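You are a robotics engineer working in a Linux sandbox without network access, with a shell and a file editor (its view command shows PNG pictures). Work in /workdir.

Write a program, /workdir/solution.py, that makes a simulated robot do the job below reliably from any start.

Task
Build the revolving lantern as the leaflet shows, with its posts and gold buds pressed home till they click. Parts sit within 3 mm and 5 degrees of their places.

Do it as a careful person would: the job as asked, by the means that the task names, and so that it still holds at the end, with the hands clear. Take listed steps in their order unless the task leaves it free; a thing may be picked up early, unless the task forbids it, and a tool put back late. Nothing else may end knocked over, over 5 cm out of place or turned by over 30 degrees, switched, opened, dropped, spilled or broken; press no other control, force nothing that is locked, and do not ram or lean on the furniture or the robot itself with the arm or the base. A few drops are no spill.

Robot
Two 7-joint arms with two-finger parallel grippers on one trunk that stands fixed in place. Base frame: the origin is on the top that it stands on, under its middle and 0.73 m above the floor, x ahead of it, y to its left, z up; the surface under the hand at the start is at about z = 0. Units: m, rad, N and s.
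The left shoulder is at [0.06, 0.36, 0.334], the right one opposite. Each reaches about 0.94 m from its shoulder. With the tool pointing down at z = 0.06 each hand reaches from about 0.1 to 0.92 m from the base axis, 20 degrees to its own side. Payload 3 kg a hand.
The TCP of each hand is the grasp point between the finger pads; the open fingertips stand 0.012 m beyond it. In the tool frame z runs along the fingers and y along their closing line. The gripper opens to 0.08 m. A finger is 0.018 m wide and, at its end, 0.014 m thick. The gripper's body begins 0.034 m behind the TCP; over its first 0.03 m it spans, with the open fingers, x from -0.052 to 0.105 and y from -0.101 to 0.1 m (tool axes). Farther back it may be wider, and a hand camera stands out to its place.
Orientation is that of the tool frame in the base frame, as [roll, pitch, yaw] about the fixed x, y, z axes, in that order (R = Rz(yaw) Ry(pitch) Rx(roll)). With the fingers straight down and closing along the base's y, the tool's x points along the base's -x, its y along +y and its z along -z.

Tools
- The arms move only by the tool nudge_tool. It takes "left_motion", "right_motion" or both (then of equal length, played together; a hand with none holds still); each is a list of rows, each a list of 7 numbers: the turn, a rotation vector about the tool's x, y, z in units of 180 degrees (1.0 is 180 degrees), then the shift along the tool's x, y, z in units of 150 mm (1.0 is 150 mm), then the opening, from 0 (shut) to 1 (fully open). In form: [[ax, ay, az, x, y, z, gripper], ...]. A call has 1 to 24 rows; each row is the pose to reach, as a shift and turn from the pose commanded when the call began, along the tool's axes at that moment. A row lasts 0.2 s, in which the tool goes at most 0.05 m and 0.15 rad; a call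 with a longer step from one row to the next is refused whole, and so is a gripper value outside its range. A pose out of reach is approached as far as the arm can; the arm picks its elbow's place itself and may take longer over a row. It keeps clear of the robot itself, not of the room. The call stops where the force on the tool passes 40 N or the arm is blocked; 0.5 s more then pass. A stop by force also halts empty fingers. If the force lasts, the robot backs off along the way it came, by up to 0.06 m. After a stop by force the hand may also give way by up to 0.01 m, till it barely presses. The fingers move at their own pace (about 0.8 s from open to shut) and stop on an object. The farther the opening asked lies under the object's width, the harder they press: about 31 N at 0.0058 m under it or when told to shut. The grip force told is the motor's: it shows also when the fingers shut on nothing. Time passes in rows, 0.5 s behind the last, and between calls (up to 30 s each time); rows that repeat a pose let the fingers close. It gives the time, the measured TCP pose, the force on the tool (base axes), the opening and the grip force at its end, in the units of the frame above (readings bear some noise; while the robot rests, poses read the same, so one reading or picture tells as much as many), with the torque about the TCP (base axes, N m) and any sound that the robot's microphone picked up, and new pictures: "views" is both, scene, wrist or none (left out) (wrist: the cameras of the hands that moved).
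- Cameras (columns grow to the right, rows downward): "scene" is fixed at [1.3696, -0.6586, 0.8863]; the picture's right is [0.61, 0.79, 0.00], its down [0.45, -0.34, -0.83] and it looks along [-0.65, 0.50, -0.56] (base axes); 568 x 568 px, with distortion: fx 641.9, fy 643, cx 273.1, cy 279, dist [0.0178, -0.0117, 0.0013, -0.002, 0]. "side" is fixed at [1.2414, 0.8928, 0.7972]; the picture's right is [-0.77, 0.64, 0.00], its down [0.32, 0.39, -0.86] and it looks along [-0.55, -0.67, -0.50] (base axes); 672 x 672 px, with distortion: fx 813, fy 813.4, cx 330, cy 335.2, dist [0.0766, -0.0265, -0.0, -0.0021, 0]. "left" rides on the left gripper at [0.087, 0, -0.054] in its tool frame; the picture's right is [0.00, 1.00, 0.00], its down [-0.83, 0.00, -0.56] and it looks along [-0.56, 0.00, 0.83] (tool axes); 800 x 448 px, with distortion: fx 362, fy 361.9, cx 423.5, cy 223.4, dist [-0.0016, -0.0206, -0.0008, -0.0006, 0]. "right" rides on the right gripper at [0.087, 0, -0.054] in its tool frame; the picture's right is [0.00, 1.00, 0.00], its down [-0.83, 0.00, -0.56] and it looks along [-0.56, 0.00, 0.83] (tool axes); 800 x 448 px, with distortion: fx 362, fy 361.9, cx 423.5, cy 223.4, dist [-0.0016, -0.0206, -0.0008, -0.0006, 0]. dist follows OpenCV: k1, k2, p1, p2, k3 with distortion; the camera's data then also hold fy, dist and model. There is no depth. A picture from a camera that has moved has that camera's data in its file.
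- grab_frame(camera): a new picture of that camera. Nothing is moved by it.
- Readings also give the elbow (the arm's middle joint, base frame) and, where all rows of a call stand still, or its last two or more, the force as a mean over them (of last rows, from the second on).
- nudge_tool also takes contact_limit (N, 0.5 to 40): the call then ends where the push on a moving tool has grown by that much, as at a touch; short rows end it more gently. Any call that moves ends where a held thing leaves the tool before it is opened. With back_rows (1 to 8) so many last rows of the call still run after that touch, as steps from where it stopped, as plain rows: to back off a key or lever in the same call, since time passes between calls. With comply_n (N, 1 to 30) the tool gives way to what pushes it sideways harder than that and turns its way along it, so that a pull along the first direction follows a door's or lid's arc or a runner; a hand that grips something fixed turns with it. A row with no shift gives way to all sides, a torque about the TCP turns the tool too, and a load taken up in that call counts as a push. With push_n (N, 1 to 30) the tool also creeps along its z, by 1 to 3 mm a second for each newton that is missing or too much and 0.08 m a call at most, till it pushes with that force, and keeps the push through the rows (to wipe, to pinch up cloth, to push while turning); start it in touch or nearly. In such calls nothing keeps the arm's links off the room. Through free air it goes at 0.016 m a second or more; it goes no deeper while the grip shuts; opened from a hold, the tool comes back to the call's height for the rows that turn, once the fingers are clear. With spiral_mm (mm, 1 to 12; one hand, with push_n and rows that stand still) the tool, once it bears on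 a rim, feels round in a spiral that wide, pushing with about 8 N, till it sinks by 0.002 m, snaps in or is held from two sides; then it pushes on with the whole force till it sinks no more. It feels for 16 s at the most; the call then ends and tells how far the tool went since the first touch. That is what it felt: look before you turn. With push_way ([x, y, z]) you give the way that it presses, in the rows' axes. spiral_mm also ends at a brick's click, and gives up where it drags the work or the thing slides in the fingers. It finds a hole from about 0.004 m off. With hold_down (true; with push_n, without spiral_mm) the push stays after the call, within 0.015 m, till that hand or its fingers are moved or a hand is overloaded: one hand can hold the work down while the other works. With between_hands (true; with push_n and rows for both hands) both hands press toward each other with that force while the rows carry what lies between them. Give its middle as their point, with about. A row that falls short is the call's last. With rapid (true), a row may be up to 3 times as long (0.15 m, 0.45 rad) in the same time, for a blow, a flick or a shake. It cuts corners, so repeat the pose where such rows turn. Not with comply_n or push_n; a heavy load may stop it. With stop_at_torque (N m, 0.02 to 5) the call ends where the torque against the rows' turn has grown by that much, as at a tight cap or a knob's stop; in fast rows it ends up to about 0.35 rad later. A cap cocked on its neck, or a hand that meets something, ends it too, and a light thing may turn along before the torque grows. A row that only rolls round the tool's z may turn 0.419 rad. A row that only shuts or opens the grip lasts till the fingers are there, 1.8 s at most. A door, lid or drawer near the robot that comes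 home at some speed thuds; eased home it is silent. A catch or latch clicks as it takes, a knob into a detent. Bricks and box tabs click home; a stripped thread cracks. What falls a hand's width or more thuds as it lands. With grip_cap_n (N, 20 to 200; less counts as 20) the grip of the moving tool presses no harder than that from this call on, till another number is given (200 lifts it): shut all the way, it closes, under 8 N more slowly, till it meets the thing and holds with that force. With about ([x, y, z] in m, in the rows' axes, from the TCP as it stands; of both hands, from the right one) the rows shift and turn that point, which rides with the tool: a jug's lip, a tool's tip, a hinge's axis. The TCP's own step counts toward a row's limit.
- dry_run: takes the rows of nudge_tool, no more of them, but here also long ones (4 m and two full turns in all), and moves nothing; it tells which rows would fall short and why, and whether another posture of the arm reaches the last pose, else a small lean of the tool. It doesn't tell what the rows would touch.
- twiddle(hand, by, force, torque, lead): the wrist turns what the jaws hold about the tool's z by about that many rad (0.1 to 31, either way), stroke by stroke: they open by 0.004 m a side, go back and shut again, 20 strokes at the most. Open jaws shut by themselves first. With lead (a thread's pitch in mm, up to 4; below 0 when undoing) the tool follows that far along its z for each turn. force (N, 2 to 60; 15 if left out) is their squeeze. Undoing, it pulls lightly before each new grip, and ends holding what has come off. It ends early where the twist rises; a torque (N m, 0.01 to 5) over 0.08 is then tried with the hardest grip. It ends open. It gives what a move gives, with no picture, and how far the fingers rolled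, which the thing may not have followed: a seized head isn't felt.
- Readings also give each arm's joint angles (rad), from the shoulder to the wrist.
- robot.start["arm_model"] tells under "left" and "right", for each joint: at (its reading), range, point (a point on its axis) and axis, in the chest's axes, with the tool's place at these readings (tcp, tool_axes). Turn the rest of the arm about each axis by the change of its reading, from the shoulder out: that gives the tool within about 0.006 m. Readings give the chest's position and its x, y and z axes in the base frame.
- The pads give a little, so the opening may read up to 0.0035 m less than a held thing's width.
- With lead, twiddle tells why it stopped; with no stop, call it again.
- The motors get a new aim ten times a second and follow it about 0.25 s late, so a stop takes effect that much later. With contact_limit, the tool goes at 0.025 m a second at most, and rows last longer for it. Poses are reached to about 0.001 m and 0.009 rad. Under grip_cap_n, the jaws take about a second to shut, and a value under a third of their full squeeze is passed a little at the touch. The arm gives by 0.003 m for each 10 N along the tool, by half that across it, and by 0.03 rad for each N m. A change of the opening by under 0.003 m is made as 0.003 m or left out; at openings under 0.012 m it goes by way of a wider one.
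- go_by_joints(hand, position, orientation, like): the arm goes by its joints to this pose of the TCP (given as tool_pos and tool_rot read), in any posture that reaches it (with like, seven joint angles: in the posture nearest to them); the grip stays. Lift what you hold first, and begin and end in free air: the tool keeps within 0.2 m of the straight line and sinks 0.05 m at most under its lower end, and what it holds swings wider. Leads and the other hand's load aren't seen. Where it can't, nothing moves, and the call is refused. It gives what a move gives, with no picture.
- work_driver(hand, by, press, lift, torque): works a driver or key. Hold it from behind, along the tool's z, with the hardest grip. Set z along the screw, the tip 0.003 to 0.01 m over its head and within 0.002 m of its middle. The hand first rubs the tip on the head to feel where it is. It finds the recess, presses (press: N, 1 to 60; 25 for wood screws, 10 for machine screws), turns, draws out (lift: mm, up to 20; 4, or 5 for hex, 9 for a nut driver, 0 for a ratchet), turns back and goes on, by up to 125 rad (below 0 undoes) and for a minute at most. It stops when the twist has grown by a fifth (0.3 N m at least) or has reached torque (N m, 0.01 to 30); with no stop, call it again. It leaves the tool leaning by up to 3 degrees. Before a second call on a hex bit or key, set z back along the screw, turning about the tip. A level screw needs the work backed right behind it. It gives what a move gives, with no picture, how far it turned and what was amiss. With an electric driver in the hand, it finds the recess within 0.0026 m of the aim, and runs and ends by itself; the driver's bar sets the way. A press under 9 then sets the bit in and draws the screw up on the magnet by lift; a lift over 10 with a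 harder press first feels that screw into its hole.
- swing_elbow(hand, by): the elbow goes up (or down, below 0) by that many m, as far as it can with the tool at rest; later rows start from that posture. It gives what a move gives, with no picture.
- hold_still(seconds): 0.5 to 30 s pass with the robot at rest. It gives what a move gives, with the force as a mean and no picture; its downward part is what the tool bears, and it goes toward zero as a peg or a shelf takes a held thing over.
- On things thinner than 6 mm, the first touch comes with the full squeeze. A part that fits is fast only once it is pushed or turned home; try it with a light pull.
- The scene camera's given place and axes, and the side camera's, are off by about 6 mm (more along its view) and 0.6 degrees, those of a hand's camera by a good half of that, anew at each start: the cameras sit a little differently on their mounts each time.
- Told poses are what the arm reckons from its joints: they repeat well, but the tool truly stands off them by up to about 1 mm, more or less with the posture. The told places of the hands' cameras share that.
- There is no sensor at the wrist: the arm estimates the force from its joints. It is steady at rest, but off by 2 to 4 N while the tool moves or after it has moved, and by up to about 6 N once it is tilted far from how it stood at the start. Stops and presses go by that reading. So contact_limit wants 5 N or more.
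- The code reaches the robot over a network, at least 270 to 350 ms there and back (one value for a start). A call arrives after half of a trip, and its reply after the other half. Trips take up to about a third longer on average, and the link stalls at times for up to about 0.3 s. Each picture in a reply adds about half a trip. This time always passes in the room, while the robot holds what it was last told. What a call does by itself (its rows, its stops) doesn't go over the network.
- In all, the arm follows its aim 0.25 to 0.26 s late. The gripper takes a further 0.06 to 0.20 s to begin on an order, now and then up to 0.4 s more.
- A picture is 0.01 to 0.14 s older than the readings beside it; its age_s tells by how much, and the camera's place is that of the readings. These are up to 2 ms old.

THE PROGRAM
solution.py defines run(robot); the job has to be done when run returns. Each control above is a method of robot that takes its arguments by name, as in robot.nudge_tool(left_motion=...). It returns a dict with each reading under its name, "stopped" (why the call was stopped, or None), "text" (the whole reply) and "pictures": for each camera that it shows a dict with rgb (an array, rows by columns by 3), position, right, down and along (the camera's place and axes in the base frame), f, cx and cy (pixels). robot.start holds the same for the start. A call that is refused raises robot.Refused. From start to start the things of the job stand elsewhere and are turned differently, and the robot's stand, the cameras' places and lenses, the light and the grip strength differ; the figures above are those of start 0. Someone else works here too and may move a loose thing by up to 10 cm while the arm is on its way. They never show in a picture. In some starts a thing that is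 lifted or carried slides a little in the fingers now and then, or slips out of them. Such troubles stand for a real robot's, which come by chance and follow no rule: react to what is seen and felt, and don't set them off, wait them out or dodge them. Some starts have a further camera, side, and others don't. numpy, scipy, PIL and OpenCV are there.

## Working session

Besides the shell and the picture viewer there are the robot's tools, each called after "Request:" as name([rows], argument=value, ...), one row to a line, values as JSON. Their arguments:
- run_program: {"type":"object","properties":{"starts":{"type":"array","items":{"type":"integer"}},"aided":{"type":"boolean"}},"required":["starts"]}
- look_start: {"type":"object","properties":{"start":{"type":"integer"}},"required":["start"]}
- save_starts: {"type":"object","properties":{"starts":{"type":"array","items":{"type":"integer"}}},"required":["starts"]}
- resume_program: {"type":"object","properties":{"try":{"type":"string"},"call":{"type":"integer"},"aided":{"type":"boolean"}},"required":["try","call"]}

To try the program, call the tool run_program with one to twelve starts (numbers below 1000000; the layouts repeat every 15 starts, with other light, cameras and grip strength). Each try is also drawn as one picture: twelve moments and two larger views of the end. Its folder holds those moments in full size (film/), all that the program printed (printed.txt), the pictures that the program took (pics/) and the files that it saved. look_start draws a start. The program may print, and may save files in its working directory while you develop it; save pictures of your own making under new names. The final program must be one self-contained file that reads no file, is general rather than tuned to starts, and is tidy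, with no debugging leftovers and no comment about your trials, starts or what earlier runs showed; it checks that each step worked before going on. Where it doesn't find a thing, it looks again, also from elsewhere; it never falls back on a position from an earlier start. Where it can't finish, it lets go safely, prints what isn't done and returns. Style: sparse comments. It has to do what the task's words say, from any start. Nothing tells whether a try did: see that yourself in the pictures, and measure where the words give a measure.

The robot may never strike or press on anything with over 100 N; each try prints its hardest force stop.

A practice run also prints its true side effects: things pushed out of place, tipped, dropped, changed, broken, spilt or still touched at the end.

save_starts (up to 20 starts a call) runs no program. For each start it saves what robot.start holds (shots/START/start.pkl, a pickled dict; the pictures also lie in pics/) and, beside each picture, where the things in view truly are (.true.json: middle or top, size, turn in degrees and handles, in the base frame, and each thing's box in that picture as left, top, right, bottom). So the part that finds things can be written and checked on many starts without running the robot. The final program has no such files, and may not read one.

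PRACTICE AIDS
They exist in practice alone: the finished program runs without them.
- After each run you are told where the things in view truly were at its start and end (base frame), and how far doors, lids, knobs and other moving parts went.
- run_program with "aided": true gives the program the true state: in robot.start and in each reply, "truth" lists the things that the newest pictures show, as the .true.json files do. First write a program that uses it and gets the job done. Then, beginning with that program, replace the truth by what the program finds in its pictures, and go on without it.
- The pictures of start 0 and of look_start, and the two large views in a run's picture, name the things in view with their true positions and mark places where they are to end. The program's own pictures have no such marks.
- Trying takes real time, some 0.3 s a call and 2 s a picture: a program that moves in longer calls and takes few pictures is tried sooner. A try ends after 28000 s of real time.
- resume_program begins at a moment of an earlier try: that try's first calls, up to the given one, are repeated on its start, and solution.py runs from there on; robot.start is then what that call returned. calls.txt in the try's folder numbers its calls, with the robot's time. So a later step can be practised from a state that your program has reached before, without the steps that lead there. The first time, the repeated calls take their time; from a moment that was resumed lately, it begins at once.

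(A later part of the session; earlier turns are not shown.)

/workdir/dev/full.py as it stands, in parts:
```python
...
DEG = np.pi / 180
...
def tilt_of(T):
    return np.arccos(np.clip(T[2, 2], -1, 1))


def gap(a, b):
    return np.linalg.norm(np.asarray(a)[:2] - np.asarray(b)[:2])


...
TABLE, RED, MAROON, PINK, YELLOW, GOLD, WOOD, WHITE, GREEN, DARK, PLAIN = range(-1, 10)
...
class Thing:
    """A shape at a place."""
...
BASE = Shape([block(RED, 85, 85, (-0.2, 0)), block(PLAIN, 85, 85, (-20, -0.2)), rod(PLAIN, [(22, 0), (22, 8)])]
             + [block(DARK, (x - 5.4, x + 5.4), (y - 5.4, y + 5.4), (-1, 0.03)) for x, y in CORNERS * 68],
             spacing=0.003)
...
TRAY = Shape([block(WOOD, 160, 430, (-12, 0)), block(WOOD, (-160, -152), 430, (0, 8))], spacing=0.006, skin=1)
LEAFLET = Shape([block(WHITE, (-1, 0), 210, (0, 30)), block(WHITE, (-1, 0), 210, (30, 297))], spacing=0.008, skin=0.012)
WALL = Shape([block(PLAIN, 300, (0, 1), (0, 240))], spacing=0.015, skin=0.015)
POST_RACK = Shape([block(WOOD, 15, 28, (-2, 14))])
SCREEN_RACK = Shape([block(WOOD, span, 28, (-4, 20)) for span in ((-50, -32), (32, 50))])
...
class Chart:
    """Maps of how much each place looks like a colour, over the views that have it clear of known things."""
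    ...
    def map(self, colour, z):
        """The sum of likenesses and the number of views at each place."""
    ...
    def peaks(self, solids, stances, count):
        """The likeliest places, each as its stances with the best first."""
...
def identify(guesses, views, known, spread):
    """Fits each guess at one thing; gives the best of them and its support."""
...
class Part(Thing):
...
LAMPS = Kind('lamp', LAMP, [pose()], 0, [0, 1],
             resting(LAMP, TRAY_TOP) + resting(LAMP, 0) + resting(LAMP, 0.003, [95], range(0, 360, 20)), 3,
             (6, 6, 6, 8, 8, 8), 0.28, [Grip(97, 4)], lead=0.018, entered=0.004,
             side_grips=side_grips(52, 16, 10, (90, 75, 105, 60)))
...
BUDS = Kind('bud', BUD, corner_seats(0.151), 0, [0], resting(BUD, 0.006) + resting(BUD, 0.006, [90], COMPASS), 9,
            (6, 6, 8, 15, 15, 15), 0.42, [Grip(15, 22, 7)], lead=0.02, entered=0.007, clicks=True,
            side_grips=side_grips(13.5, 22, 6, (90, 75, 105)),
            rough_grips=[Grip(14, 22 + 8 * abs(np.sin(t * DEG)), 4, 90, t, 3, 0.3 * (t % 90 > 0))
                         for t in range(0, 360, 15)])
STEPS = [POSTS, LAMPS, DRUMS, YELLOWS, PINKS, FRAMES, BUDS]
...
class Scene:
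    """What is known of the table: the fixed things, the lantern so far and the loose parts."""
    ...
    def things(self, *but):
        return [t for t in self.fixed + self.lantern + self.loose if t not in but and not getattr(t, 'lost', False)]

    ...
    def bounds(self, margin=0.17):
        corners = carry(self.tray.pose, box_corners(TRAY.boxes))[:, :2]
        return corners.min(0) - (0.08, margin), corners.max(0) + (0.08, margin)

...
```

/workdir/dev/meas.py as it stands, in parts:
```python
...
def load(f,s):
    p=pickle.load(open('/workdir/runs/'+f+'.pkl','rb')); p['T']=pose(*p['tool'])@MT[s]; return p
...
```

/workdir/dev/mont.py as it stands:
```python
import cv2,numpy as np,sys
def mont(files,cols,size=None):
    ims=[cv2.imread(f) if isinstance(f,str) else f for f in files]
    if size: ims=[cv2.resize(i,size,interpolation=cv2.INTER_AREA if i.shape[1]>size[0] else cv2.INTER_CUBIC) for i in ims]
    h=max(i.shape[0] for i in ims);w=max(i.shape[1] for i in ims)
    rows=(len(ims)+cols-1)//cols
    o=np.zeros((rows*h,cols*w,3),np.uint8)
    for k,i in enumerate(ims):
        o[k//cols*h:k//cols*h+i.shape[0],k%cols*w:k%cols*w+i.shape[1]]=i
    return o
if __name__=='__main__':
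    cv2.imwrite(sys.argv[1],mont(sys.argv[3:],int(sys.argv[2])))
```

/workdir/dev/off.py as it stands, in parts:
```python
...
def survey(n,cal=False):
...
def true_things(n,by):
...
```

```bash
cd /workdir && cat dev/src/d_sight.py dev/src/e_search.py
```

```text
# ---------------------------------------------------------------- pictures

# Ranges of log(red / green), log(green / blue) and log(red), each relative to the tray's wood.
TINTS = {RED: ((0.55, 3), (-1.2, 0.3), (-3, 0.5)), MAROON: ((0.2, 3), (-0.17, 0.22), (-4, -0.05)),
         PINK: ((0.22, 0.56), (-1, -0.25), (-1, 1)), YELLOW: ((-0.1, 0.4), (0.35, 2), (-1.2, 1)),
         GOLD: ((-0.05, 0.42), (0.1, 0.6), (-1.1, 1)), WOOD: ((-0.1, 0.22), (-0.11, 0.24), (-0.6, 1)),
         WHITE: ((-0.3, -0.03), (-0.6, -0.15), (-0.4, 1)), GREEN: ((-3, -0.14), (-0.4, 0.6), (-3, -0.2)),
         DARK: ((-1, 3), (-2, 1), (-5, -0.85)), TABLE: ((-0.18, 0.14), (-0.45, -0.02), (-3, -0.42))}


class Camera:
    """A hand camera: where it sits on the tool, and its colour balance."""

    def __init__(self, picture, tool):
        axes = np.array([picture['right'], picture['down'], picture['along']]).T
        self.mount = inv(tool) @ pose(picture['position'], Rotation.from_matrix(axes).as_matrix())
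        self.focus = np.array([picture['f'], picture.get('fy', picture['f'])])
        self.centre = np.array([picture['cx'], picture['cy']])
        self.dist = np.array(picture.get('dist', np.zeros(5)), float)
        self.size = np.array(picture['rgb'].shape[1::-1])
        self.tray = np.array([190.0, 170.0, 120.0])


class View:
    """One picture with the pose it was taken from."""

    def __init__(self, camera, rgb, tool, opening):
        self.camera, self.tool = camera, tool
        self.rgb = cv2.GaussianBlur(np.ascontiguousarray(rgb, np.uint8), (0, 0), 0.7)
        self.fingers = finger_boxes(opening)

    @property
    def pose(self):
        return self.tool @ self.camera.mount

    def project(self, points):
        """Pixels of points; those outside the picture get a negative column."""
        local = carry(inv(self.pose), points)
        x, y = np.moveaxis(local[..., :2] / np.maximum(local[..., 2:], 1e-6), -1, 0).clip(-3, 3)
        k1, k2, p1, p2, k3 = self.camera.dist
        r = np.minimum(x * x + y * y, 2.5)
        bend = 1 + r * (k1 + r * (k2 + r * k3))
        flat = np.stack([x * bend + 2 * p1 * x * y + p2 * (r + 2 * x * x),
                         y * bend + 2 * p2 * x * y + p1 * (r + 2 * y * y)], -1)
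        return flat * self.camera.focus + self.camera.centre

    def shows(self, points, border=4):
        """Which points lie in the picture and clear of the fingers."""
        uv = self.project(points)
        good = ((uv > border) & (uv < self.camera.size - border)).all(-1)
        eye = at(self.camera.mount)
        rays = carry(inv(self.tool), points) - eye
        good &= rays @ self.camera.mount[:3, 2] > 0.01
        for centre, half in self.fingers:
            a, b = [(centre + s * (half + 0.002) - eye) / np.where(rays == 0, 1e-9, rays) for s in (-1, 1)]
            enter, leave = np.minimum(a, b).max(-1), np.maximum(a, b).min(-1)
            good &= (enter > leave) | (leave < 0)
        return good

    def sample(self, uv):
        """Balanced colours at pixels; the tray is 1 in each channel."""
        rgb = cv2.remap(self.rgb, uv.astype(np.float32), None, cv2.INTER_LINEAR, borderMode=cv2.BORDER_REPLICATE)
        return rgb / self.camera.tray.astype(np.float32)


def likeness(rgb, colour):
    """How well balanced colours match one of the kit's, from 0 to 1."""
    r, g, b = np.moveaxis(np.log(np.maximum(rgb, 0) + 0.02), -1, 0)
    match = 1.0
    for value, (low, high), soft in zip((r - g, g - b, r), TINTS[colour], (0.08, 0.1, 0.2)):
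        match = match * np.clip(np.minimum(value - low, high - value) / soft + 0.5, 0, 1)
    return match


def first_hit(things, eye, rays):
    """Distance, colour, thing number and solid number of what each ray meets first."""
    far, what = np.full(len(rays), np.inf), np.full((3, len(rays)), -1)
    for k, thing in enumerate(things):
        towards = thing.middle - eye
        near = np.flatnonzero(towards @ towards - (rays @ towards).clip(0) ** 2 < thing.shape.radius ** 2)
        if len(near):
            reach, solid = thing.shape.cast(carry(inv(thing.pose), eye), rays[near] @ thing.pose[:3, :3])
            first = reach < far[near]
            near, solid = near[first], solid[first]
            far[near], what[:, near] = reach[first], (thing.shape.colours[solid], np.full(len(near), k), solid)
    return far, *what


class Outline:
    """The colour edges of a thing that a view should show, and where the picture has them."""

    def __init__(self, thing, view, others):
        shape, eye = thing.shape, at(view.pose)
        self.view = view
        facing = np.einsum('nfi,ni->nf', shape.faces, carry(inv(thing.pose), eye) - shape.points) > 0
        sharp = np.einsum('ni,ni->n', shape.faces[:, 0], shape.faces[:, 1]) < 0.5
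        use = np.where(sharp, facing.any(1), facing[:, 0] != facing[:, 1]) & (shape.colours[shape.owner] != PLAIN)
        use[use] = view.shows(carry(thing.pose, shape.points[use]))
        points, runs = carry(thing.pose, shape.points[use]), shape.runs[use] @ thing.pose[:3, :3].T
        sight, far = unit(points - eye), np.linalg.norm(points - eye, axis=1)
        across, pixel = unit(np.cross(sight, runs)), 1 / view.camera.focus[0]
        hits = first_hit([thing, *others], eye, unit(np.r_[sight - 1.3 * pixel * across, sight + 1.3 * pixel * across]))
        reach, colour, which, solid = (h.reshape(2, -1) for h in hits)
        own = (which == 0) & (solid == shape.owner[use])
        good = (own[0] != own[1]) & (colour[0] != colour[1]) & (reach.min(0) > far - 0.012)
        self.points, self.runs = points[good], runs[good]
        self.inner, self.outer = np.where(own[0], colour, colour[::-1])[:, good]
        self.across = (across * np.where(own[0], 1, -1)[:, None])[good]

    def measure(self, move, reach):
        """Finds each edge within reach pixels of where it is expected after the move."""
        uv, ahead, beside = self.view.project(
            carry(move, [self.points, self.points + 0.1 * self.runs, self.points + 1e-4 * self.across]))
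        self.length = (np.linalg.norm(ahead - uv, axis=1) * 10).clip(0, 12)
        self.normal = unit((ahead - uv)[:, ::-1] * (1, -1))
        self.normal *= np.sign((self.normal * (beside - uv)).sum(1))[:, None]
        steps = np.arange(-reach - 2, reach + 2.01, 0.5)
        rgb = self.view.sample(uv[:, None] + steps[:, None] * self.normal[:, None])
        change = np.linalg.norm(rgb[:, 2:] - rgb[:, :-2], axis=2)[:, 2:-2]
        before, slope, after = change[:, :-2], change[:, 1:-1], change[:, 2:]
        gate = np.zeros_like(slope)
        for colour in np.unique(self.inner):
            match = likeness(rgb[self.inner == colour], colour)
            gate[self.inner == colour] = match[:, :-8] * (1 - match[:, 8:])
        for colour in {TABLE, RED} & set(self.outer.tolist()):
            rows = (self.outer == colour) & (self.inner != DARK)
            if rows.any():
                match = likeness(rgb[rows], colour)
                gate[rows] = np.maximum(gate[rows], 0.8 * match[:, 8:] * (1 - match[:, :-8]))
        score = gate * np.minimum(slope / 0.06, 1) * (slope >= before) * (slope > after)
        merit = score * np.sqrt(slope) * np.exp(-0.7 * (steps[4:-4] / reach) ** 2)
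        best = np.arange(len(uv)), merit.argmax(1)
        bow = np.minimum(before[best] - 2 * slope[best] + after[best], -1e-6)
        offset = steps[4:-4][best[1]] + np.clip(0.25 * (before[best] - after[best]) / bow, -0.25, 0.25)
        self.found, self.trust = uv + offset[:, None] * self.normal, score[best]

    def errors(self, move, slack):
        """Errors in pixels, their weights, the points, and the errors' change with a shift of each point."""
        points = carry(move, self.points)
        error = ((self.view.project(points) - self.found) * self.normal).sum(1)
        seen = self.view.pose
        local = carry(inv(seen), points)
        pull = self.normal * self.view.camera.focus / local[:, 2:]
        pull = np.c_[pull, -(pull * local[:, :2]).sum(1) / local[:, 2]] @ seen[:3, :3].T
        return error, self.length * self.trust / (1 + (error / slack) ** 2) ** 2, points, pull


def outlines(group, views, others):
    lines = (Outline(t, view, [o for o in (*group, *others) if o is not t]) for t in group for view in views)
    return [line for line in lines if len(line.points) > 3]


def support(lines, move=np.eye(4)):
    """The share of the expected edges that the pictures have."""
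    for line in lines:
        line.measure(move, 2.5)
    return sum(line.errors(move, 2.5)[1].sum() for line in lines) / (sum(line.length.sum() for line in lines) + 20)


def gather(lines, move, slack):
    return map(np.concatenate, zip(*(line.errors(move, slack) for line in lines)))


def swelling(pull):
    """The errors' change as all outlines swell, by one pixel and by one millimetre."""
    return np.c_[np.ones(len(pull)), np.linalg.norm(pull, axis=1) / 1000]


def fit(group, views, others, spread, pivot=None, reaches=(10, 5, 2.5)):
    """The rigid move that brings things to where the pictures have them, and its support.

    spread: how far they may be off, in mm along and degrees about the pivot's axes."""
    pivot = pose(group[0].middle) if pivot is None else pivot
    stiffness = np.diag(1 / np.r_[np.array(spread) * np.repeat([0.001, DEG], 3), 0.3, 0.2] ** 2)
    state, move = np.zeros(8), np.eye(4)
    for reach in reaches:
        lines, undo = outlines([t.moved(move) for t in group], views, others), inv(move)
        for line in lines:
            line.measure(np.eye(4), reach)
        for slack in (reach, reach / 2, reach / 2) if lines else ():
            error, weight, points, pull = gather(lines, move @ undo, slack)
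            lever = np.cross(points - at(move @ pivot), pull)
            J = np.c_[pull @ pivot[:3, :3], lever @ pivot[:3, :3], swelling(pull)]
            error, weight = error + J[:, 6:] @ state[6:], weight / 6
            state -= np.linalg.solve(J.T * weight @ J + stiffness, J.T @ (weight * error) + stiffness @ state)
            move = pivot @ pose(state[:3], rot(state[3:6])) @ inv(pivot)
    return move, support(lines, move @ undo)


def calibrate(camera, views, place, others):
    """Corrects the camera's mount from several views of the base; gives the base's pose and support."""
    stiffness = np.diag(1 / np.r_[[0.01] * 3, [0.02] * 3, 0.05, 0.05, 0.0005, 0.001, 0.001, 0.1, 0.3, 0.2] ** 2)
    state = np.zeros(14)
    for reach in (24, 16, 8, 4, 2.5, 2.5):
        lines, undo = outlines([Thing(BASE, place)], views, others), inv(place)
        for line in lines:
            line.measure(np.eye(4), reach)
        for slack in (reach, reach / 2, reach / 3) if lines else ():
            A, b = stiffness.copy(), stiffness @ state
            for line in lines:
                error, weight, points, pull = line.errors(place @ undo, slack)
                seen = line.view.pose
                J = np.c_[-pull @ seen[:3, :3], -np.cross(points - at(seen), pull) @ seen[:3, :3],
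                          pull, np.cross(points - at(place), pull), swelling(pull)]
                A, b = A + J.T * weight @ J / 6, b + J.T @ (weight * (error + J[:, 12:] @ state[12:])) / 6
            step = -np.linalg.solve(A, b)
            state += step
            camera.mount = camera.mount @ pose(step[:3], rot(step[3:6]))
            place = pose(at(place) + step[6:9], rot(step[9:12]) @ place[:3, :3])
    return place, support(lines, place @ undo)


# ---------------------------------------------------------------- searching

CELL = 0.004


def cover(view, things):
    """For each pixel, the height in cm of the tallest known thing that shows there; fingers count as 255."""
    patches = [(255, carry(view.tool, box_corners(b[None] + [[0], [0.002]]))) for b in view.fingers]
    for thing in things:
        for solid in thing.shape.solids:
            corners = carry(thing.pose, solid.rings.reshape(-1, 3))
            patches.append((max(int(corners[:, 2].max() * 100) + 1, 0), corners))
    heights, seen = np.zeros(view.camera.size[::-1], np.uint8), view.pose
    for height, corners in sorted(patches, key=lambda patch: patch[0]):
        if ((corners - at(seen)) @ seen[:3, 2]).min() > 0.005:
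            cv2.fillConvexPoly(heights, cv2.convexHull(view.project(corners).astype(np.int32)), height)
    return cv2.dilate(heights, np.ones((5, 5), np.uint8))


class Chart:
    """Maps of how much each place looks like a colour, over the views that have it clear of known things."""

    def __init__(self, views, known, low, high):
        self.views, self.covers, self.maps = views, [cover(view, known) for view in views], {}
        self.grid = np.stack(np.meshgrid(*[np.arange(a, b, CELL) for a, b in zip(low, high)], [0.0]), -1)[:, :, 0]

    def map(self, colour, z):
        """The sum of likenesses and the number of views at each place."""
        key = colour, round(z / CELL)
        if key not in self.maps:
            points = self.grid + Z * key[1] * CELL
            total, count = self.maps[key] = np.zeros((2, *points.shape[:2]), np.float32)
            for view, heights in zip(self.views, self.covers):
                uv = view.project(points).astype(np.float32)
                clear = cv2.remap(heights, uv, None, cv2.INTER_NEAREST, borderValue=255) < max(z * 100, 0.5)
                total[clear] += likeness(view.sample(uv)[clear], colour)
                count += clear
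        return self.maps[key]

    def match(self, solids, stance):
        """How well solids in this stance stand out from their surroundings at each place."""
        layers = {}
        for solid in solids:
            corners = carry(stance, solid.rings.reshape(-1, 3))
            low, high = corners[:, 2].min(), corners[:, 2].max()
            top = max((low + high) / 2, high - 0.012)
            for z in np.arange(top, low - 1e-6, -0.05) if solid.colour == MAROON else [top]:
                layers.setdefault((solid.colour, round(z, 3)), []).append(corners[:, :2])
        scores = []
        for (colour, z), plans in layers.items():
            half = int(np.abs(np.concatenate(plans)).max() / CELL) + 5
            inside = np.zeros((2 * half + 1, 2 * half + 1), np.uint8)
            for plan in plans:
                cv2.fillConvexPoly(inside, cv2.convexHull(((plan / CELL + half) * 16).astype(np.int32)), 1, shift=4)
            if colour == GREEN:
                inside -= cv2.erode(inside, np.ones((3, 3), np.uint8))
            ring = cv2.dilate(inside, np.ones((7, 7), np.uint8)) - inside
            total, count = self.map(colour, z)
            wide = cv2.morphologyEx(total / (count + 0.01), cv2.MORPH_OPEN, np.ones_like(inside))
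            (inner, seen), (outer, seen_round) = (
                [cv2.filter2D(m, -1, mask / mask.sum()) for m in (total - wide * count, count)]
                for mask in (inside, ring))
            scores.append(np.clip(inner / (seen + 0.3) - outer / (seen_round + 0.01), 0, 1))
        return np.prod(scores, 0) ** (1 / len(scores))

    def peaks(self, solids, stances, count):
        """The likeliest places, each as its stances with the best first."""
        scores = np.array([self.match(solids, stance) for stance in stances])
        best = scores.max(0)
        rows, columns = np.nonzero((best == ndimage.maximum_filter(best, 9)) & (best > 0.02))
        for k in np.argsort(-best[rows, columns])[:count]:
            around = tuple(slice(max(i - 3, 0), i + 4) for i in (rows[k], columns[k]))
            local = scores[(slice(None), *around)].reshape(len(stances), -1)
            places = self.grid[around].reshape(-1, 3)[local.argmax(1)]
            yield [shifted(stances[s], places[s]) for s in np.argsort(-local.max(1))]


def best_views(thing, views, count):
    """The views that show most of a thing, and largest."""
    points = thing.cloud[::len(thing.shape.cloud) // 20]
    merit = np.array([view.shows(points).mean() / np.linalg.norm(at(view.pose) - thing.middle) for view in views])
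    return [views[k] for k in np.argsort(-merit)[:count] if merit[k] > 0]


def identify(guesses, views, known, spread):
    """Fits each guess at one thing; gives the best of them and its support."""
    views, results = best_views(guesses[0], views, 10), []
    for guess in guesses:
        move, share = fit([guess], views, known, spread, reaches=(14, 7, 4, 2.5))
        results.append((share, guess.moved(move)))
    share, thing = max(results, key=lambda result: result[0])
    return thing, share


def resting(shape, z, tilts=(0,), turns=(0,)):
    """Poses of a shape that rests at height z with its middle over the origin; angles in degrees."""
    poses = [spin(Z * turn * DEG) @ spin(Y * tilt * DEG) for tilt in tilts for turn in turns]
    return [shifted(p, np.r_[-carry(p, shape.middle)[:2], z - carry(p, shape.cloud)[:, 2].min()]) for p in poses]
```

```bash
cd /workdir && cat dev/src/f_kit.py dev/src/g_scene.py dev/t14.py dev/off.py dev/sv.py dev/build.sh
```

```text
# ---------------------------------------------------------------- the parts

class Grip:
    """How the tool sits on a part: mm up its axis, width, room a side, degrees off the axis and about the tool."""

    def __init__(self, height, width, play=10, pitch=0, twist=0, back=0, cost=0.0):
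        self.pose = hand_pose(Z * height / 1000, 0, pitch * DEG) @ pose(-Z * back / 1000, rot(Z * twist * DEG))
        self.width, self.opening, self.cost = width / 1000, (width + 2 * play) / 1000, cost


def side_grips(height, width, play, pitches):
    return [Grip(height, width, play, s * p, back=3, cost=abs(p - 90) / 40 + 0.5 * (s < 0))
            for p in pitches for s in (1, -1)]


@dataclass
class Kind:
    name: str
    shape: Shape
    seats: list             # where they go, in the base's frame
    turns: int              # its symmetry; 0 is round
    marks: list             # the solids to search for
    stances: list           # how it may rest
    tries: int              # how many of these to fit at each likely place
    spread: tuple           # how far off a likely place may be
    least: float            # the support that counts as found
    grips: list             # for putting it in
    lead: float             # height over its seat at which it is lined up
    entered: float          # height over its seat below which it has found its way in
    clicks: bool = False
    rack: Shape = None
    side_grips: list = ()   # for standing it up
    rough_grips: list = ()  # for getting it out of a tight spot

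    @property
    def spins(self):
        count = self.turns or 24
        return [spin(Z * 2 * np.pi * k / count) for k in range(count)]

    def matched(self, goal, now):
        """The goal, turned by the part's symmetry to be most like the present pose."""
        R = inv(goal) @ now
        yaw = np.arctan2(R[1, 0] - R[0, 1], R[0, 0] + R[1, 1])
        return goal @ spin(Z * (yaw - wrap(yaw, 2 * np.pi / self.turns) if self.turns else yaw))


class Part(Thing):
    def __init__(self, kind, place):
        super().__init__(kind.shape, place)
        self.kind, self.lost = kind, False

    @property
    def stands(self):
        return tilt_of(self.pose) < 30 * DEG


def corner_seats(z):
    return [upright((x * PITCH, y * PITCH, z)) for x, y in CORNERS]


def screen_kind(name, shape, way):
    seats = [upright(s * PITCH * way, np.pi / 2 * way[0]) for s in (-1, 1)]
    return Kind(name, shape, seats, 2, [0], resting(shape, 0.016, turns=(0, 90)), 1, (5, 5, 2, 3, 3, 3), 0.3,
                [Grip(133, 4, 9)], lead=0.168, entered=0.006, rack=SCREEN_RACK)


COMPASS = range(0, 360, 45)
POSTS = Kind('post', POST, corner_seats(-0.014), 4, [0, 1, 2, 3], resting(POST, 0.014), 1, (5, 5, 1, 2, 2, 2), 0.33,
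             [Grip(147, 16)], lead=0.024, entered=0.009, clicks=True, rack=POST_RACK)
LAMPS = Kind('lamp', LAMP, [pose()], 0, [0, 1],
             resting(LAMP, TRAY_TOP) + resting(LAMP, 0) + resting(LAMP, 0.003, [95], range(0, 360, 20)), 3,
             (6, 6, 6, 8, 8, 8), 0.28, [Grip(97, 4)], lead=0.018, entered=0.004,
             side_grips=side_grips(52, 16, 10, (90, 75, 105, 60)))
DRUMS = Kind('drum', DRUM, [pose(Z * 0.030)], 0, [3],
             resting(DRUM, TRAY_TOP) + resting(DRUM, 0.002, [13], COMPASS) + resting(DRUM, 0.006, [90], range(0, 360, 20)),
             4, (8, 8, 6, 8, 8, 8), 0.4, [Grip(99, 16)], lead=0.095, entered=0.005,
             side_grips=[Grip(101, 16, pitch=p, cost=abs(p - 60) / 40) for p in (60, 50, 70, 80, -40)])
YELLOWS = screen_kind('yellow screen', YELLOW_SCREEN, X)
PINKS = screen_kind('pink screen', PINK_SCREEN, Y)
FRAMES = Kind('top frame', FRAME, [pose(Z * 0.142)], 4, list(range(6)),
              resting(FRAME, TRAY_TOP, turns=range(0, 90, 10)), 1, (6, 6, 5, 3, 3, 6), 0.45,
              [Grip(24, 21, twist=t, cost=t / 100) for t in (0, 30, 60)], lead=0.03, entered=0.004)
BUDS = Kind('bud', BUD, corner_seats(0.151), 0, [0], resting(BUD, 0.006) + resting(BUD, 0.006, [90], COMPASS), 9,
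            (6, 6, 8, 15, 15, 15), 0.42, [Grip(15, 22, 7)], lead=0.02, entered=0.007, clicks=True,
            side_grips=side_grips(13.5, 22, 6, (90, 75, 105)),
            rough_grips=[Grip(14, 22 + 8 * abs(np.sin(t * DEG)), 4, 90, t, 3, 0.3 * (t % 90 > 0))
                         for t in range(0, 360, 15)])
STEPS = [POSTS, LAMPS, DRUMS, YELLOWS, PINKS, FRAMES, BUDS]


# ---------------------------------------------------------------- the scene

class Scene:
    """What is known of the table: the fixed things, the lantern so far and the loose parts."""

    def __init__(self):
        self.tray, self.fixed, self.lantern, self.loose = None, [], [], []

    @property
    def base(self):
        return self.lantern[0].pose

    def things(self, *but):
        return [t for t in self.fixed + self.lantern + self.loose if t not in but and not getattr(t, 'lost', False)]

    def ground(self, points):
        """The height of what lies under points; before the first look round, of the tallest part."""
        if self.tray is None:
            return 0.2
        return TRAY_TOP * (np.abs(carry(inv(self.tray.pose), points)[..., :2]) < TRAY.boxes[0, 1, :2]).all(-1)

    def move_lantern(self, move):
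        for thing in self.lantern:
            thing.pose = move @ thing.pose

    def bounds(self, margin=0.17):
        corners = carry(self.tray.pose, box_corners(TRAY.boxes))[:, :2]
        return corners.min(0) - (0.08, margin), corners.max(0) + (0.08, margin)

    def find_base(self, views):
        chart = Chart(views, [], (0.2, -0.5), (0.8, 0.5))
        return next(chart.peaks(BASE.solids[:1], resting(BASE, 0.02, turns=range(0, 90, 6)), 1), [None])[0]

    def find_furniture(self, views, base):
        """Adds the tray, the leaflet and any white counter beside the table."""
        base = upright(at(base), wrap(yaw_of(base), np.pi / 2))
        self.lantern = [Thing(BASE, base)]
        tray = Thing(TRAY, shifted(base, Z * (TRAY_TOP - BASE_TOP)))
        self.tray = tray.moved(fit([tray], views, self.lantern, (20, 20, 0.01, 0.01, 0.01, 4), reaches=(40, 20, 8, 4))[0])
        self.fixed = [self.tray]
        low, high = self.bounds(0.4)
        chart = Chart(views, self.lantern, low - (0.1, 0), high)

        leaning = [upright(Z * 0.004, a * DEG) @ spin(-Y * 29.3 * DEG) for a in range(-24, 25, 3)]
        for poses in chart.peaks(LEAFLET.solids[:1], leaning, 1):
            guesses = [Thing(LEAFLET, poses[0] @ pose(Y * d)) for d in np.arange(-0.12, 0.13, 0.04)]
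            fits = [(*fit([g], views, self.things(), (20, 30, 1, 0.5, 0.5, 5), g.pose, (24, 12, 6, 3)), g) for g in guesses]
            move, share, guess = max(fits, key=lambda f: f[1])
            if share > 0.3:
                self.fixed.append(guess.moved(move))

        total, count = chart.map(WHITE, 0.06)
        ys = chart.grid[:, 0, 1] - at(tray.pose)[1]
        white = ys[total.sum(1) > 0.5 * count.sum(1) + 1]
        for side in (-1, 1):
            beyond = side * white[side * white > TRAY.boxes[0, 1, 1]]
            if len(beyond):
                self.fixed.append(Thing(WALL, pose(at(tray.pose) + Y * side * beyond.min())))

    def find(self, kind, views, count, bounds):
        """Up to count more parts of a kind that the views show."""
        known, results = self.things(), []
        marks = [kind.shape.solids[k] for k in kind.marks]
        for poses in Chart(views, self.things(self.tray), *bounds).peaks(marks, kind.stances, count + 4):
            thing, share = identify([Thing(kind.shape, p) for p in poses[:kind.tries]], views, known, kind.spread)
            if share > kind.least and -0.008 < thing.bottom < 0.02:
                results.append((share, Part(kind, self.settled(kind, thing.pose))))
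        found = []
        for _, part in sorted(results, key=lambda result: -result[0]):
            if all(gap(part.middle, other.middle) > 0.018 for other in found):
                found.append(part)
        return found[:count]

    def settled(self, kind, place):
        """A measured pose, put level and down on what it nearly rests on."""
        if kind.rack:
            return place
        thing = Thing(kind.shape, place)
        if tilt_of(place) < 4 * DEG:
            thing.pose = upright(thing.middle - Z * kind.shape.middle[2], yaw_of(place) if kind.turns else 0)
        elif not kind.turns:
            thing.pose = pointing(at(place), place[:3, 2])
        levels = np.array([0, TRAY_TOP, BASE_TOP, BASE_TOP + 0.15]) - thing.bottom
        drop = levels[np.abs(levels).argmin()]
        return shifted(thing.pose, Z * drop * (abs(drop) < 0.003))

    def stations(self):
        """Places on the lantern's flat top where a hand lying level can stand a part."""
        framed = any(t.shape is FRAME for t in self.lantern)
        spot = pose((0.066, 0, 0.15) if framed else (0.06, 0, 0))
        return [self.base @ turn @ spot for turn in POSTS.spins]

    def free_spots(self, part):
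        """Roomy places on the tray and the table, well away from the lantern, the best first."""
        spots = carry(self.tray.pose, [(x, s * y, 0) for x in np.arange(-0.115, 0.13, 0.02) for s in (-1, 1)
                                       for y in (*np.arange(0.2, 0.4, 0.02), 0.48)])
        spots[:, 2] = self.ground(spots)
        clouds = [t.cloud[::3, :2] for t in self.things(part, self.tray)]
        room = np.min([np.linalg.norm(spots[:, None, :2] - c, axis=2).min(1) for c in clouds], 0)
        room -= np.abs(part.shape.cloud[:, :2]).max()
        merit = np.minimum(room, 0.06) - 0.03 * np.linalg.norm(spots - part.middle, axis=1) - 0.02 * (spots[:, 2] == 0)
        chosen = []
        for k in np.argsort(-merit):
            if room[k] > 0.025 and all(gap(spots[k], other) > 0.05 for other in chosen):
                chosen.append(spots[k])
        return chosen[:6]


class Room:
    """The free space among things. Distances are reckoned up to REACH."""
    REACH = 0.03

    def __init__(self, scene, things):
        self.scene, self.points = scene, np.concatenate([np.zeros((0, 3))] + [t.cloud for t in things])

    def near(self, low, high):
        return self.points[((self.points > low - self.REACH) & (self.points < high + self.REACH)).all(1)]

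    def boxes(self, boxes, place):
        """How far boxes are from the things, and how far from the ground."""
        corners = carry(place, box_corners(boxes))
        points = carry(inv(place), self.near(corners.min(0), corners.max(0)))
        return min(box_distance(boxes, points), self.REACH), (corners[:, 2] - self.scene.ground(corners)).min()

    def hand(self, tool, opening):
        return np.minimum(self.boxes(finger_boxes(opening), tool), np.array(self.boxes(HAND_BOXES, tool)) - 0.003)

    def arm(self, model, q):
        centres, radii = model.balls(q)
        points = self.near(centres.min((0, 1)) - radii.max(), centres.max((0, 1)) + radii.max())[::3]
        apart = np.linalg.norm(centres[:, :, None] - points, axis=3).min(2, initial=1)
        return (np.minimum(apart, centres[..., 2] - self.scene.ground(centres)) - radii).min()

    def passage(self, arm, tool):
        """The room round a hand and its load."""
        room = self.hand(tool, arm.read('opening')).min()
        return min(room, *self.boxes(arm.load.shape.boxes, tool @ arm.load.pose)) if arm.load else room


@dataclass
class Plan:
    cost: float
    arm: object
    grip: Grip
    pick: np.ndarray
    place: np.ndarray

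    @property
    def goal(self):
        return self.place @ inv(self.grip.pose)


def tool_choices(room, kind, grip, places):
    """Clear tool poses that have a part in this grip at one of the places, each with its cost."""
    choices = []
    for tool in (place @ turn @ grip.pose for place in places for turn in kind.spins):
        lean = np.pi - tilt_of(tool)
        if lean < 110 * DEG and abs(tool[2, 1]) < 0.6:
            apart, over = room.hand(tool, grip.opening)
            if apart > 0.0015 and over > 0.001:
                choices.append((0.006 / apart + lean + 2 * abs(tool[2, 1]), tool))
    return sorted(choices, key=lambda choice: choice[0])[:24]


def best_reach(room, arm, choices):
    """The cost and the pose of the choice that suits an arm best."""
    options = arm.model.postures([tool for _, tool in choices], arm.joints)
    for cost, n, q in sorted(((cost + choices[n][0], n, q) for cost, n, q in options), key=lambda option: option[0]):
        if room.arm(arm.model, q) > 0.008:
            return cost, choices[n][1]
    return np.inf, None


def plan_transfer(room, arms, part, grips, goals):
    """The best way to take a part and put it at one of the goals, or None."""
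    picks = [(grip, tool_choices(room, part.kind, grip, [part.pose])) for grip in grips]
    picks = sorted((pick for pick in picks if pick[1]), key=lambda pick: pick[0].cost + pick[1][0][0])
    plans = []
    for tried, (grip, choices) in enumerate(picks):
        if plans and tried > 2:
            break
        places = tool_choices(room, part.kind, grip, goals)
        for arm in arms if places else ():
            (first, pick), (second, place) = best_reach(room, arm, choices), best_reach(room, arm, places)
            if first + second < np.inf:
                plans.append(Plan(grip.cost + first + second, arm, grip, pick, place))
    return min(plans, key=lambda plan: plan.cost, default=None)
from off import *
E={}; out={}; err=[]
for n in map(int,sys.argv[1:]):
    st,cams,V,by=survey(n); T=true_things(n,by); t0=time.time(); sc=Scene()
    B=sc.find_base([v for v in V if v.tag=='survey']); P=[]; s='%d'%n
    for side,c in cams.items():
        vs=[v for v in V if v.side==side]
        ring=carry(B,[[x,y,-.028] for x in np.linspace(-.12,.12,25) for y in np.linspace(-.12,.12,25) if max(abs(x),abs(y))>.105])
        c.tray=c.tray*np.median(np.concatenate([v.sample(v.project(ring)[None])[0,v.shows(ring)] for v in vs]),0)
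        p,sup=calibrate(c,vs,B,()); P.append(p); err.append(np.r_[(at(p)-[.475,by,.04])*1e3,wrap(yaw_of(p),np.pi/2)/DEG,sup])
    out[n]={k:(c.mount,c.tray) for k,c in cams.items()}
    sc.find_furniture(V,P[0]); s+=' '.join(str(np.round((at(t.pose)-[0,by,0])*1e3)) for t in sc.fixed[1:])
    for k in (FRAMES,DRUMS,POSTS,YELLOWS,PINKS,LAMPS,BUDS):
        f=sc.find(k,V,len(k.seats),sc.bounds()); sc.loose+=f
        if k.rack: sc.fixed+=[Thing(k.rack,upright(at(p.pose),yaw_of(p.pose))) for p in f]
        s+=' |'+('MISSING' if len(f)<len(k.seats) else '')
        for u in f:
            t=min((t for t in T if t.shape is k.shape),key=lambda t:gap(u.middle,t.middle)); s+=' %.1f'%(np.linalg.norm(u.middle-t.middle)*1e3); E.setdefault(k.name,[]).append(np.r_[(u.middle-t.middle)*1e3,rotvec(u.pose)/DEG])
    print(s,'t',round(time.time()-t0,1))
    pickle.dump((out[n],[(STEPS.index(p.kind),p.pose) for p in sc.loose],[([TRAY,LEAFLET,WALL,POST_RACK,SCREEN_RACK].index(t.shape),t.pose) for t in sc.fixed],sc.base),open('/tmp/scene%d.pkl'%n,'wb'))
print(np.mean(err,0),np.std(err,0))
for k in ('post','pink screen'): print(k,np.mean(E[k],0),np.std(E[k],0))
import sys,os,time,pickle,glob; sys.path.insert(0,'/workdir/dev')
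os.environ['OMP_NUM_THREADS']='1'
os.system('cd /workdir && cat dev/src/*.py > dev/full.py')
from full import *
from mont import mont
import sv
np.set_printoptions(precision=2,suppress=True,linewidth=200)
def tool_of(p,r): return pose(p,Rotation.from_euler('xyz',r).as_matrix())
def survey(n,cal=False):
    st,o=sv.load(n)
    cams={s:Camera(st['pictures'][s],tool_of(st[s+'_tool_pos'],st[s+'_tool_rot'])) for s in ('left','right')}
    nom={s:c.mount for s,c in cams.items()}
    if cal:
        for s,(m,t) in pickle.load(open('/workdir/dev/cal.pkl','rb'))[n].items(): cams[s].mount,cams[s].tray=m,t
    V=[View(cams[v['side']],v['pic']['rgb'],pose(v['pos'],Camera(v['pic'],np.eye(4)).mount@inv(nom[v['side']])),0.08) for v in o]
    for v,w in zip(V,o): v.tag,v.side=w['tag'],w['side']
    by=[-0.045,0.055,-0.045,0.055,-0.045,0.055,0.105,-0.045,-0.045,0.105,0.055,0.055,0.055,0.055,-0.045][n]
    return st,cams,V,by
def truths(n):
    import json
    out=[]
    for f in glob.glob('/workdir/shots/%d/pics/*.true.json'%n):
        for t in json.load(open(f))['things']:
            if not any(t['name']==u['name'] and t['centre']==u['centre'] for u in out): out.append(t)
    return out
def draw(view,things,others=(),zoom=4,pad=12,size=None,reach=2.5,whole=False):
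    L=outlines(things,[view],others)
    uv=np.concatenate([view.project(t.cloud) for t in things]); lo=np.maximum(uv.min(0)-pad,0).astype(int); hi=np.minimum(uv.max(0)+pad,view.camera.size).astype(int)
    if whole: lo,hi=np.zeros(2,int),view.camera.size
    if (hi-lo).min()<5: return np.zeros((size or 10,size or 10,3),np.uint8)
    if size: zoom=size/max(hi-lo)
    im=cv2.resize(np.ascontiguousarray(view.rgb[lo[1]:hi[1],lo[0]:hi[0],::-1]),None,fx=zoom,fy=zoom,interpolation=cv2.INTER_CUBIC)
    f=lambda p:tuple(np.round(((p-lo+.5)*zoom-.5)*8).astype(int).tolist())
    for l in L:
        l.measure(np.eye(4),reach); e,w,P,_=l.errors(np.eye(4),2.5)
        for p,a in zip(view.project(P),w/np.maximum(l.length,1e-6)): cv2.circle(im,f(p),9,(0,255,0) if a>.4 else (255,0,0),-1,cv2.LINE_AA,3)
    return im

def true_things(n,by):
    out=[('base',BASE,upright([0.475,by,0.04])),('tray',TRAY,upright([0.475,by,0.012]))]
    for t in truths(n):
        c=np.array(t['centre']); y=t['yaw']*DEG; nm=t['name']
        if 'post' in nm: out+=[('post',POST,upright(c-Z*0.088)),('rack',POST_RACK,upright(c-Z*0.088))]
        if 'screen' in nm: out+=[(nm,YELLOW_SCREEN if 'yel' in nm else PINK_SCREEN,upright(c-Z*0.07)),('rack',SCREEN_RACK,upright(c-Z*0.07))]
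        if 'frame' in nm: out.append(('frame',FRAME,upright(c-Z*0.017,y)))
        for k,S,h in (('lamp',LAMP,.056),('drum',DRUM,.0525),('bud',BUD,.015)):
            if k in nm:
                a=t['tilt']*DEG; d=rot(Z*(y-np.pi/2))@X
                if k=='drum': d=X
                if k=='lamp' and a>1: d=-Y
                ax=Z*np.cos(a)+d*np.sin(a); out.append((k,S,pointing(c-h*ax,ax)))
    T=[Thing(S,P) for _,S,P in out]
    for t,o in zip(T,out): t.name=o[0]
    return T

def pic(f,side=None,opening=None,n=1):
    p=pickle.load(open('/workdir/runs/'+f+'.pkl','rb')); side=p.get('side',side)
    st=pickle.load(open('/workdir/shots/%d/start.pkl'%n,'rb'))
    c=Camera(st['pictures'][side],tool_of(st[side+'_tool_pos'],st[side+'_tool_rot'])); nom=c.mount
    c.mount,c.tray=pickle.load(open('/workdir/dev/cal.pkl','rb'))[n][side]
    return View(c,p['rgb'],pose(p['tool'][0],Camera(p,np.eye(4)).mount@inv(nom)),p.get('opening',opening or 0.08))
import sys,pickle,glob; sys.path.insert(0,'/workdir/dev')
from mont import mont
import cv2,numpy as np
def load(n):
    return pickle.load(open(glob.glob('/workdir/runs/00[89]_start%d/survey.pkl'%n)[0],'rb'))
if __name__=='__main__':
    st,o=load(int(sys.argv[1]))
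    cv2.imwrite('/workdir/dev/a.png',mont([v['pic']['rgb'][:,:,::-1] for v in o],4,(480,269)))
#!/bin/sh
cd /workdir && cat dev/src/*.py > dev/full.py && cat dev/full.py "$@" > solution.py
```

View /workdir/start0/pics/000_scene.png

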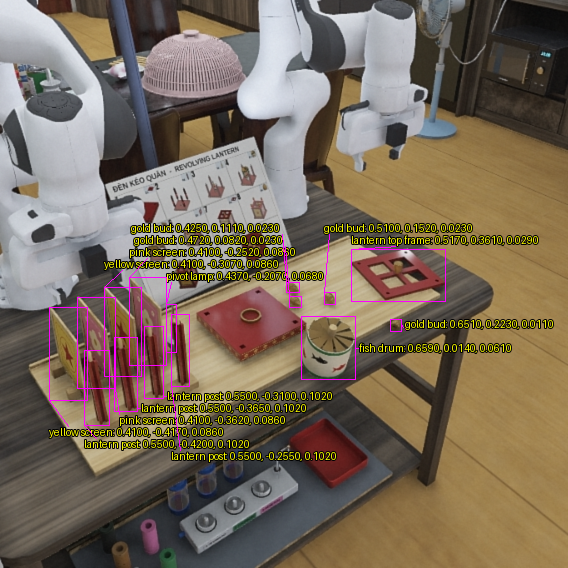

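```bash
cd /workdir/dev && ls /tmp/scene*.pkl; cat > t15.py <<'E'
from off import *
def scene_of(n,skip=()):
    cal,loose,fixed,base=pickle.load(open('/tmp/scene%d.pkl'%n,'rb'))
    st,cams,V,by=survey(n)
    for s,(m,t) in cal.items(): cams[s].mount,cams[s].tray=m,t
    sc=Scene(); sc.lantern=[Thing(BASE,base)]
    sc.fixed=[Thing([TRAY,LEAFLET,WALL,POST_RACK,SCREEN_RACK][k],p) for k,p in fixed]; sc.tray=sc.fixed[0]
    sc.loose=[Part(STEPS[k],p) for k,p in loose if STEPS[k] not in skip]
    return sc,V,by,st
if __name__=='__main__':
  kind={'lamp':LAMPS,'bud':BUDS}[sys.argv[1]]
  for n in map(int,sys.argv[2:]):
    sc,V,by,st=scene_of(n,(LAMPS,BUDS)); T=true_things(n,by)
    marks=[kind.shape.solids[k] for k in kind.marks]
    print(n,'true',[np.round(t.middle*1e3) for t in T if t.shape is kind.shape])
    for poses in Chart(V,sc.things(sc.tray),*sc.bounds()).peaks(marks,kind.stances,len(kind.seats)+6):
        thing,share=identify([Thing(kind.shape,p) for p in poses[:kind.tries]],V,sc.things(),kind.spread)
        t=min(T,key=lambda t:gap(thing.middle,t.middle))
        print('   ',np.round(Thing(kind.shape,poses[0]).middle*1e3),np.round(thing.middle*1e3),'tilt %.0f bottom %.1f share %.2f'%(tilt_of(thing.pose)/DEG,thing.bottom*1e3,share),t.name,round(gap(thing.middle,t.middle)*1e3))
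E
python t15.py lamp 0 1 3 6; python t15.py bud 7
```

```text
/tmp/scene0.pkl
/tmp/scene1.pkl
/tmp/scene10.pkl
/tmp/scene11.pkl
/tmp/scene12.pkl
/tmp/scene13.pkl
/tmp/scene14.pkl
/tmp/scene2.pkl
/tmp/scene3.pkl
/tmp/scene4.pkl
/tmp/scene5.pkl
/tmp/scene6.pkl
/tmp/scene7.pkl
/tmp/scene8.pkl
/tmp/scene9.pkl
0 true [array([ 437., -207.,   68.])]
    [ 436. -209.   56.] [ 438. -207.   68.] tilt 1 bottom 11.9 share 0.40 lamp 1
    [ 240. -101.   18.] [ 233. -107.   18.] tilt 94 bottom 2.0 share 0.53 lamp 228
    [548. 547.  18.] [543. 556.   6.] tilt 108 bottom -12.8 share 0.05 frame 197
    [524. 551.  18.] [523. 558.  20.] tilt 93 bottom 3.4 share 0.05 frame 197
    [500. 535.  18.] [504. 543.   2.] tilt 96 bottom -12.8 share 0.13 frame 183
    [276. -65.  56.] [278. -72.  58.] tilt 21 bottom -0.2 share 0.25 base 199
    [600. 527.  18.] [607. 542.   4.] tilt 93 bottom -12.2 share 0.13 frame 203
1 true [array([613., -76.,  68.])]
    [616. -77.  56.] [613. -76.  68.] tilt 0 bottom 12.4 share 0.49 lamp 1
    [ 244. -105.   18.] [ 242. -104.   28.] tilt 99 bottom 14.9 share 0.69 pink screen 174
    [264. 123.  18.] [263. 116.   2.] tilt 99 bottom -11.0 share 0.68 bud 172
    [240.  83.  56.] [246.  83.  56.] tilt 5 bottom -1.7 share 0.24 bud 209
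    [272. -53.  68.] [256. -50.  14.] tilt 89 bottom -5.3 share 0.39 pink screen 185
    [280.  79.  68.] [261. 105.  -1.] tilt 106 bottom -18.4 share 0.73 bud 182
    [260. -73.  56.] [264. -75.  58.] tilt 22 bottom -0.5 share 0.26 pink screen 165
3 true [array([ 402., -470.,   18.])]
    [ 403. -464.   18.] [ 402. -471.   14.] tilt 95 bottom -0.8 share 0.53 lamp 1
    [239. -60.  18.] [230. -58.  17.] tilt 94 bottom 1.3 share 0.57 pink screen 203
    [279.  -4.  68.] [283. -11.  52.] tilt 24 bottom -7.0 share 0.18 pink screen 190
    [495. 636.  18.] [491. 642.   3.] tilt 94 bottom -12.5 share 0.17 frame 266
    [543. 656.  18.] [544. 651.  24.] tilt 100 bottom 11.2 share 0.05 frame 293
    [599. 636.  18.] [589. 640.   6.] tilt 108 bottom -13.8 share 0.12 bud 302
    [ 663. -312.   56.] [ 658. -308.   19.] tilt 91 bottom 1.3 share 0.10 post 109
6 true [array([569., 247.,  68.])]
    [572. 249.  56.] [568. 247.  69.] tilt 1 bottom 12.6 share 0.48 lamp 1
    [532. 241.  18.] [529. 242.  25.] tilt 90 bottom 6.9 share 0.21 bud 11
    [584. 277.  18.] [583. 285.  20.] tilt 82 bottom -6.5 share 0.17 bud 11
    [576. 209.  18.] [571. 207.  26.] tilt 87 bottom 5.1 share 0.17 lamp 40
    [256. 125.  18.] [249. 117.  14.] tilt 95 bottom -1.2 share 0.81 bud 118
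    [504. 685.  18.] [510. 690.   6.] tilt 107 bottom -12.5 share 0.18 frame 239
    [596. 677.  18.] [590. 685.  10.] tilt 84 bottom -13.3 share 0.13 frame 275
7 true [array([600., 148.,  23.]), array([600.,  50.,  23.]), array([466., 179.,  23.]), array([688., 215.,  11.])]
    [463. 179.  21.] [466. 179.  23.] tilt 89 bottom 11.6 share 0.89 bud 0
    [603. 147.  21.] [599. 148.  23.] tilt 89 bottom 11.6 share 0.71 bud 1
    [599.  55.  21.] [599.  50.  23.] tilt 88 bottom 11.5 share 0.75 bud 1
    [ 235. -117.   21.] [ 238. -111.   28.] tilt 95 bottom 16.8 share 0.74 pink screen 223
    [715. 167.  17.] [712. 157.  12.] tilt 96 bottom 1.1 share 0.22 bud 63
    [ 715. -469.   17.] [ 716. -473.    6.] tilt 96 bottom -4.6 share 0.25 post 174
    [ 715. -321.   17.] [ 711. -311.   14.] tilt 97 bottom 2.8 share 0.21 post 161
    [ 715. -413.   17.] [ 712. -415.   10.] tilt 71 bottom -4.4 share 0.24 post 162
    [711. 255.  17.] [711. 268.  15.] tilt 89 bottom 3.3 share 0.22 bud 57
    [ 715. -377.   17.] [ 713. -381.    9.] tilt 73 bottom -5.5 share 0.25 post 163
```

```bash
cd /workdir/dev && cat > t16.py <<'E'
from t15 import *
ims=[]
for n in map(int,sys.argv[1:]):
    sc,V,by,st=scene_of(n)
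    low,high=sc.bounds(0.4)
    ch=Chart(V,sc.things(),low-(0.1,0),high+(0.1,0))
    total,count=ch.map(TABLE,0)
    m=total/(count+.01)
    im=np.dstack([m,m,np.where(count>0,m,.5)])
    ims.append(cv2.resize((im*255).astype(np.uint8).transpose(1,0,2)[::-1,::-1],None,fx=1.5,fy=1.5))
    xs=ch.grid[0,:,0]; ys=ch.grid[:,0,1]
    print(n,xs[total.sum(0)>.3*count.sum(0)+1][[0,-1]]*1e3,(ys[total.sum(1)>.3*count.sum(1)+1][[0,-1]]-by)*1e3)
cv2.imwrite('a.png',mont(ims,3,(ims[0].shape[1],ims[0].shape[0])))
E
python t16.py 0 1 2 3 4 5 6 7 8 9 10 11 12 13 14
```

```text
0 [135.83 703.83] [-669.72  578.28]
1 [135.56 703.56] [-665.73  574.27]
2 [135.16 703.16] [-670.5  577.5]
3 [135.38 703.38] [-669.31  574.69]
4 [135.05 707.05] [-670.96  577.04]
5 [135.25 707.25] [-669.46  574.54]
6 [135.52 707.52] [-653.53  574.47]
7 [135.18 703.18] [-669.95  578.05]
8 [134.46 706.46] [-670.91  577.09]
9 [135.28 703.28] [-658.16  573.84]
10 [134.68 702.68] [-669.74  574.26]
11 [135.35 703.35] [-681.96  574.04]
12 [135.7 703.7] [-669.42  574.58]
13 [135.02 703.02] [-670.25  573.75]
14 [135.87 703.87] [-658.51  577.49]
```

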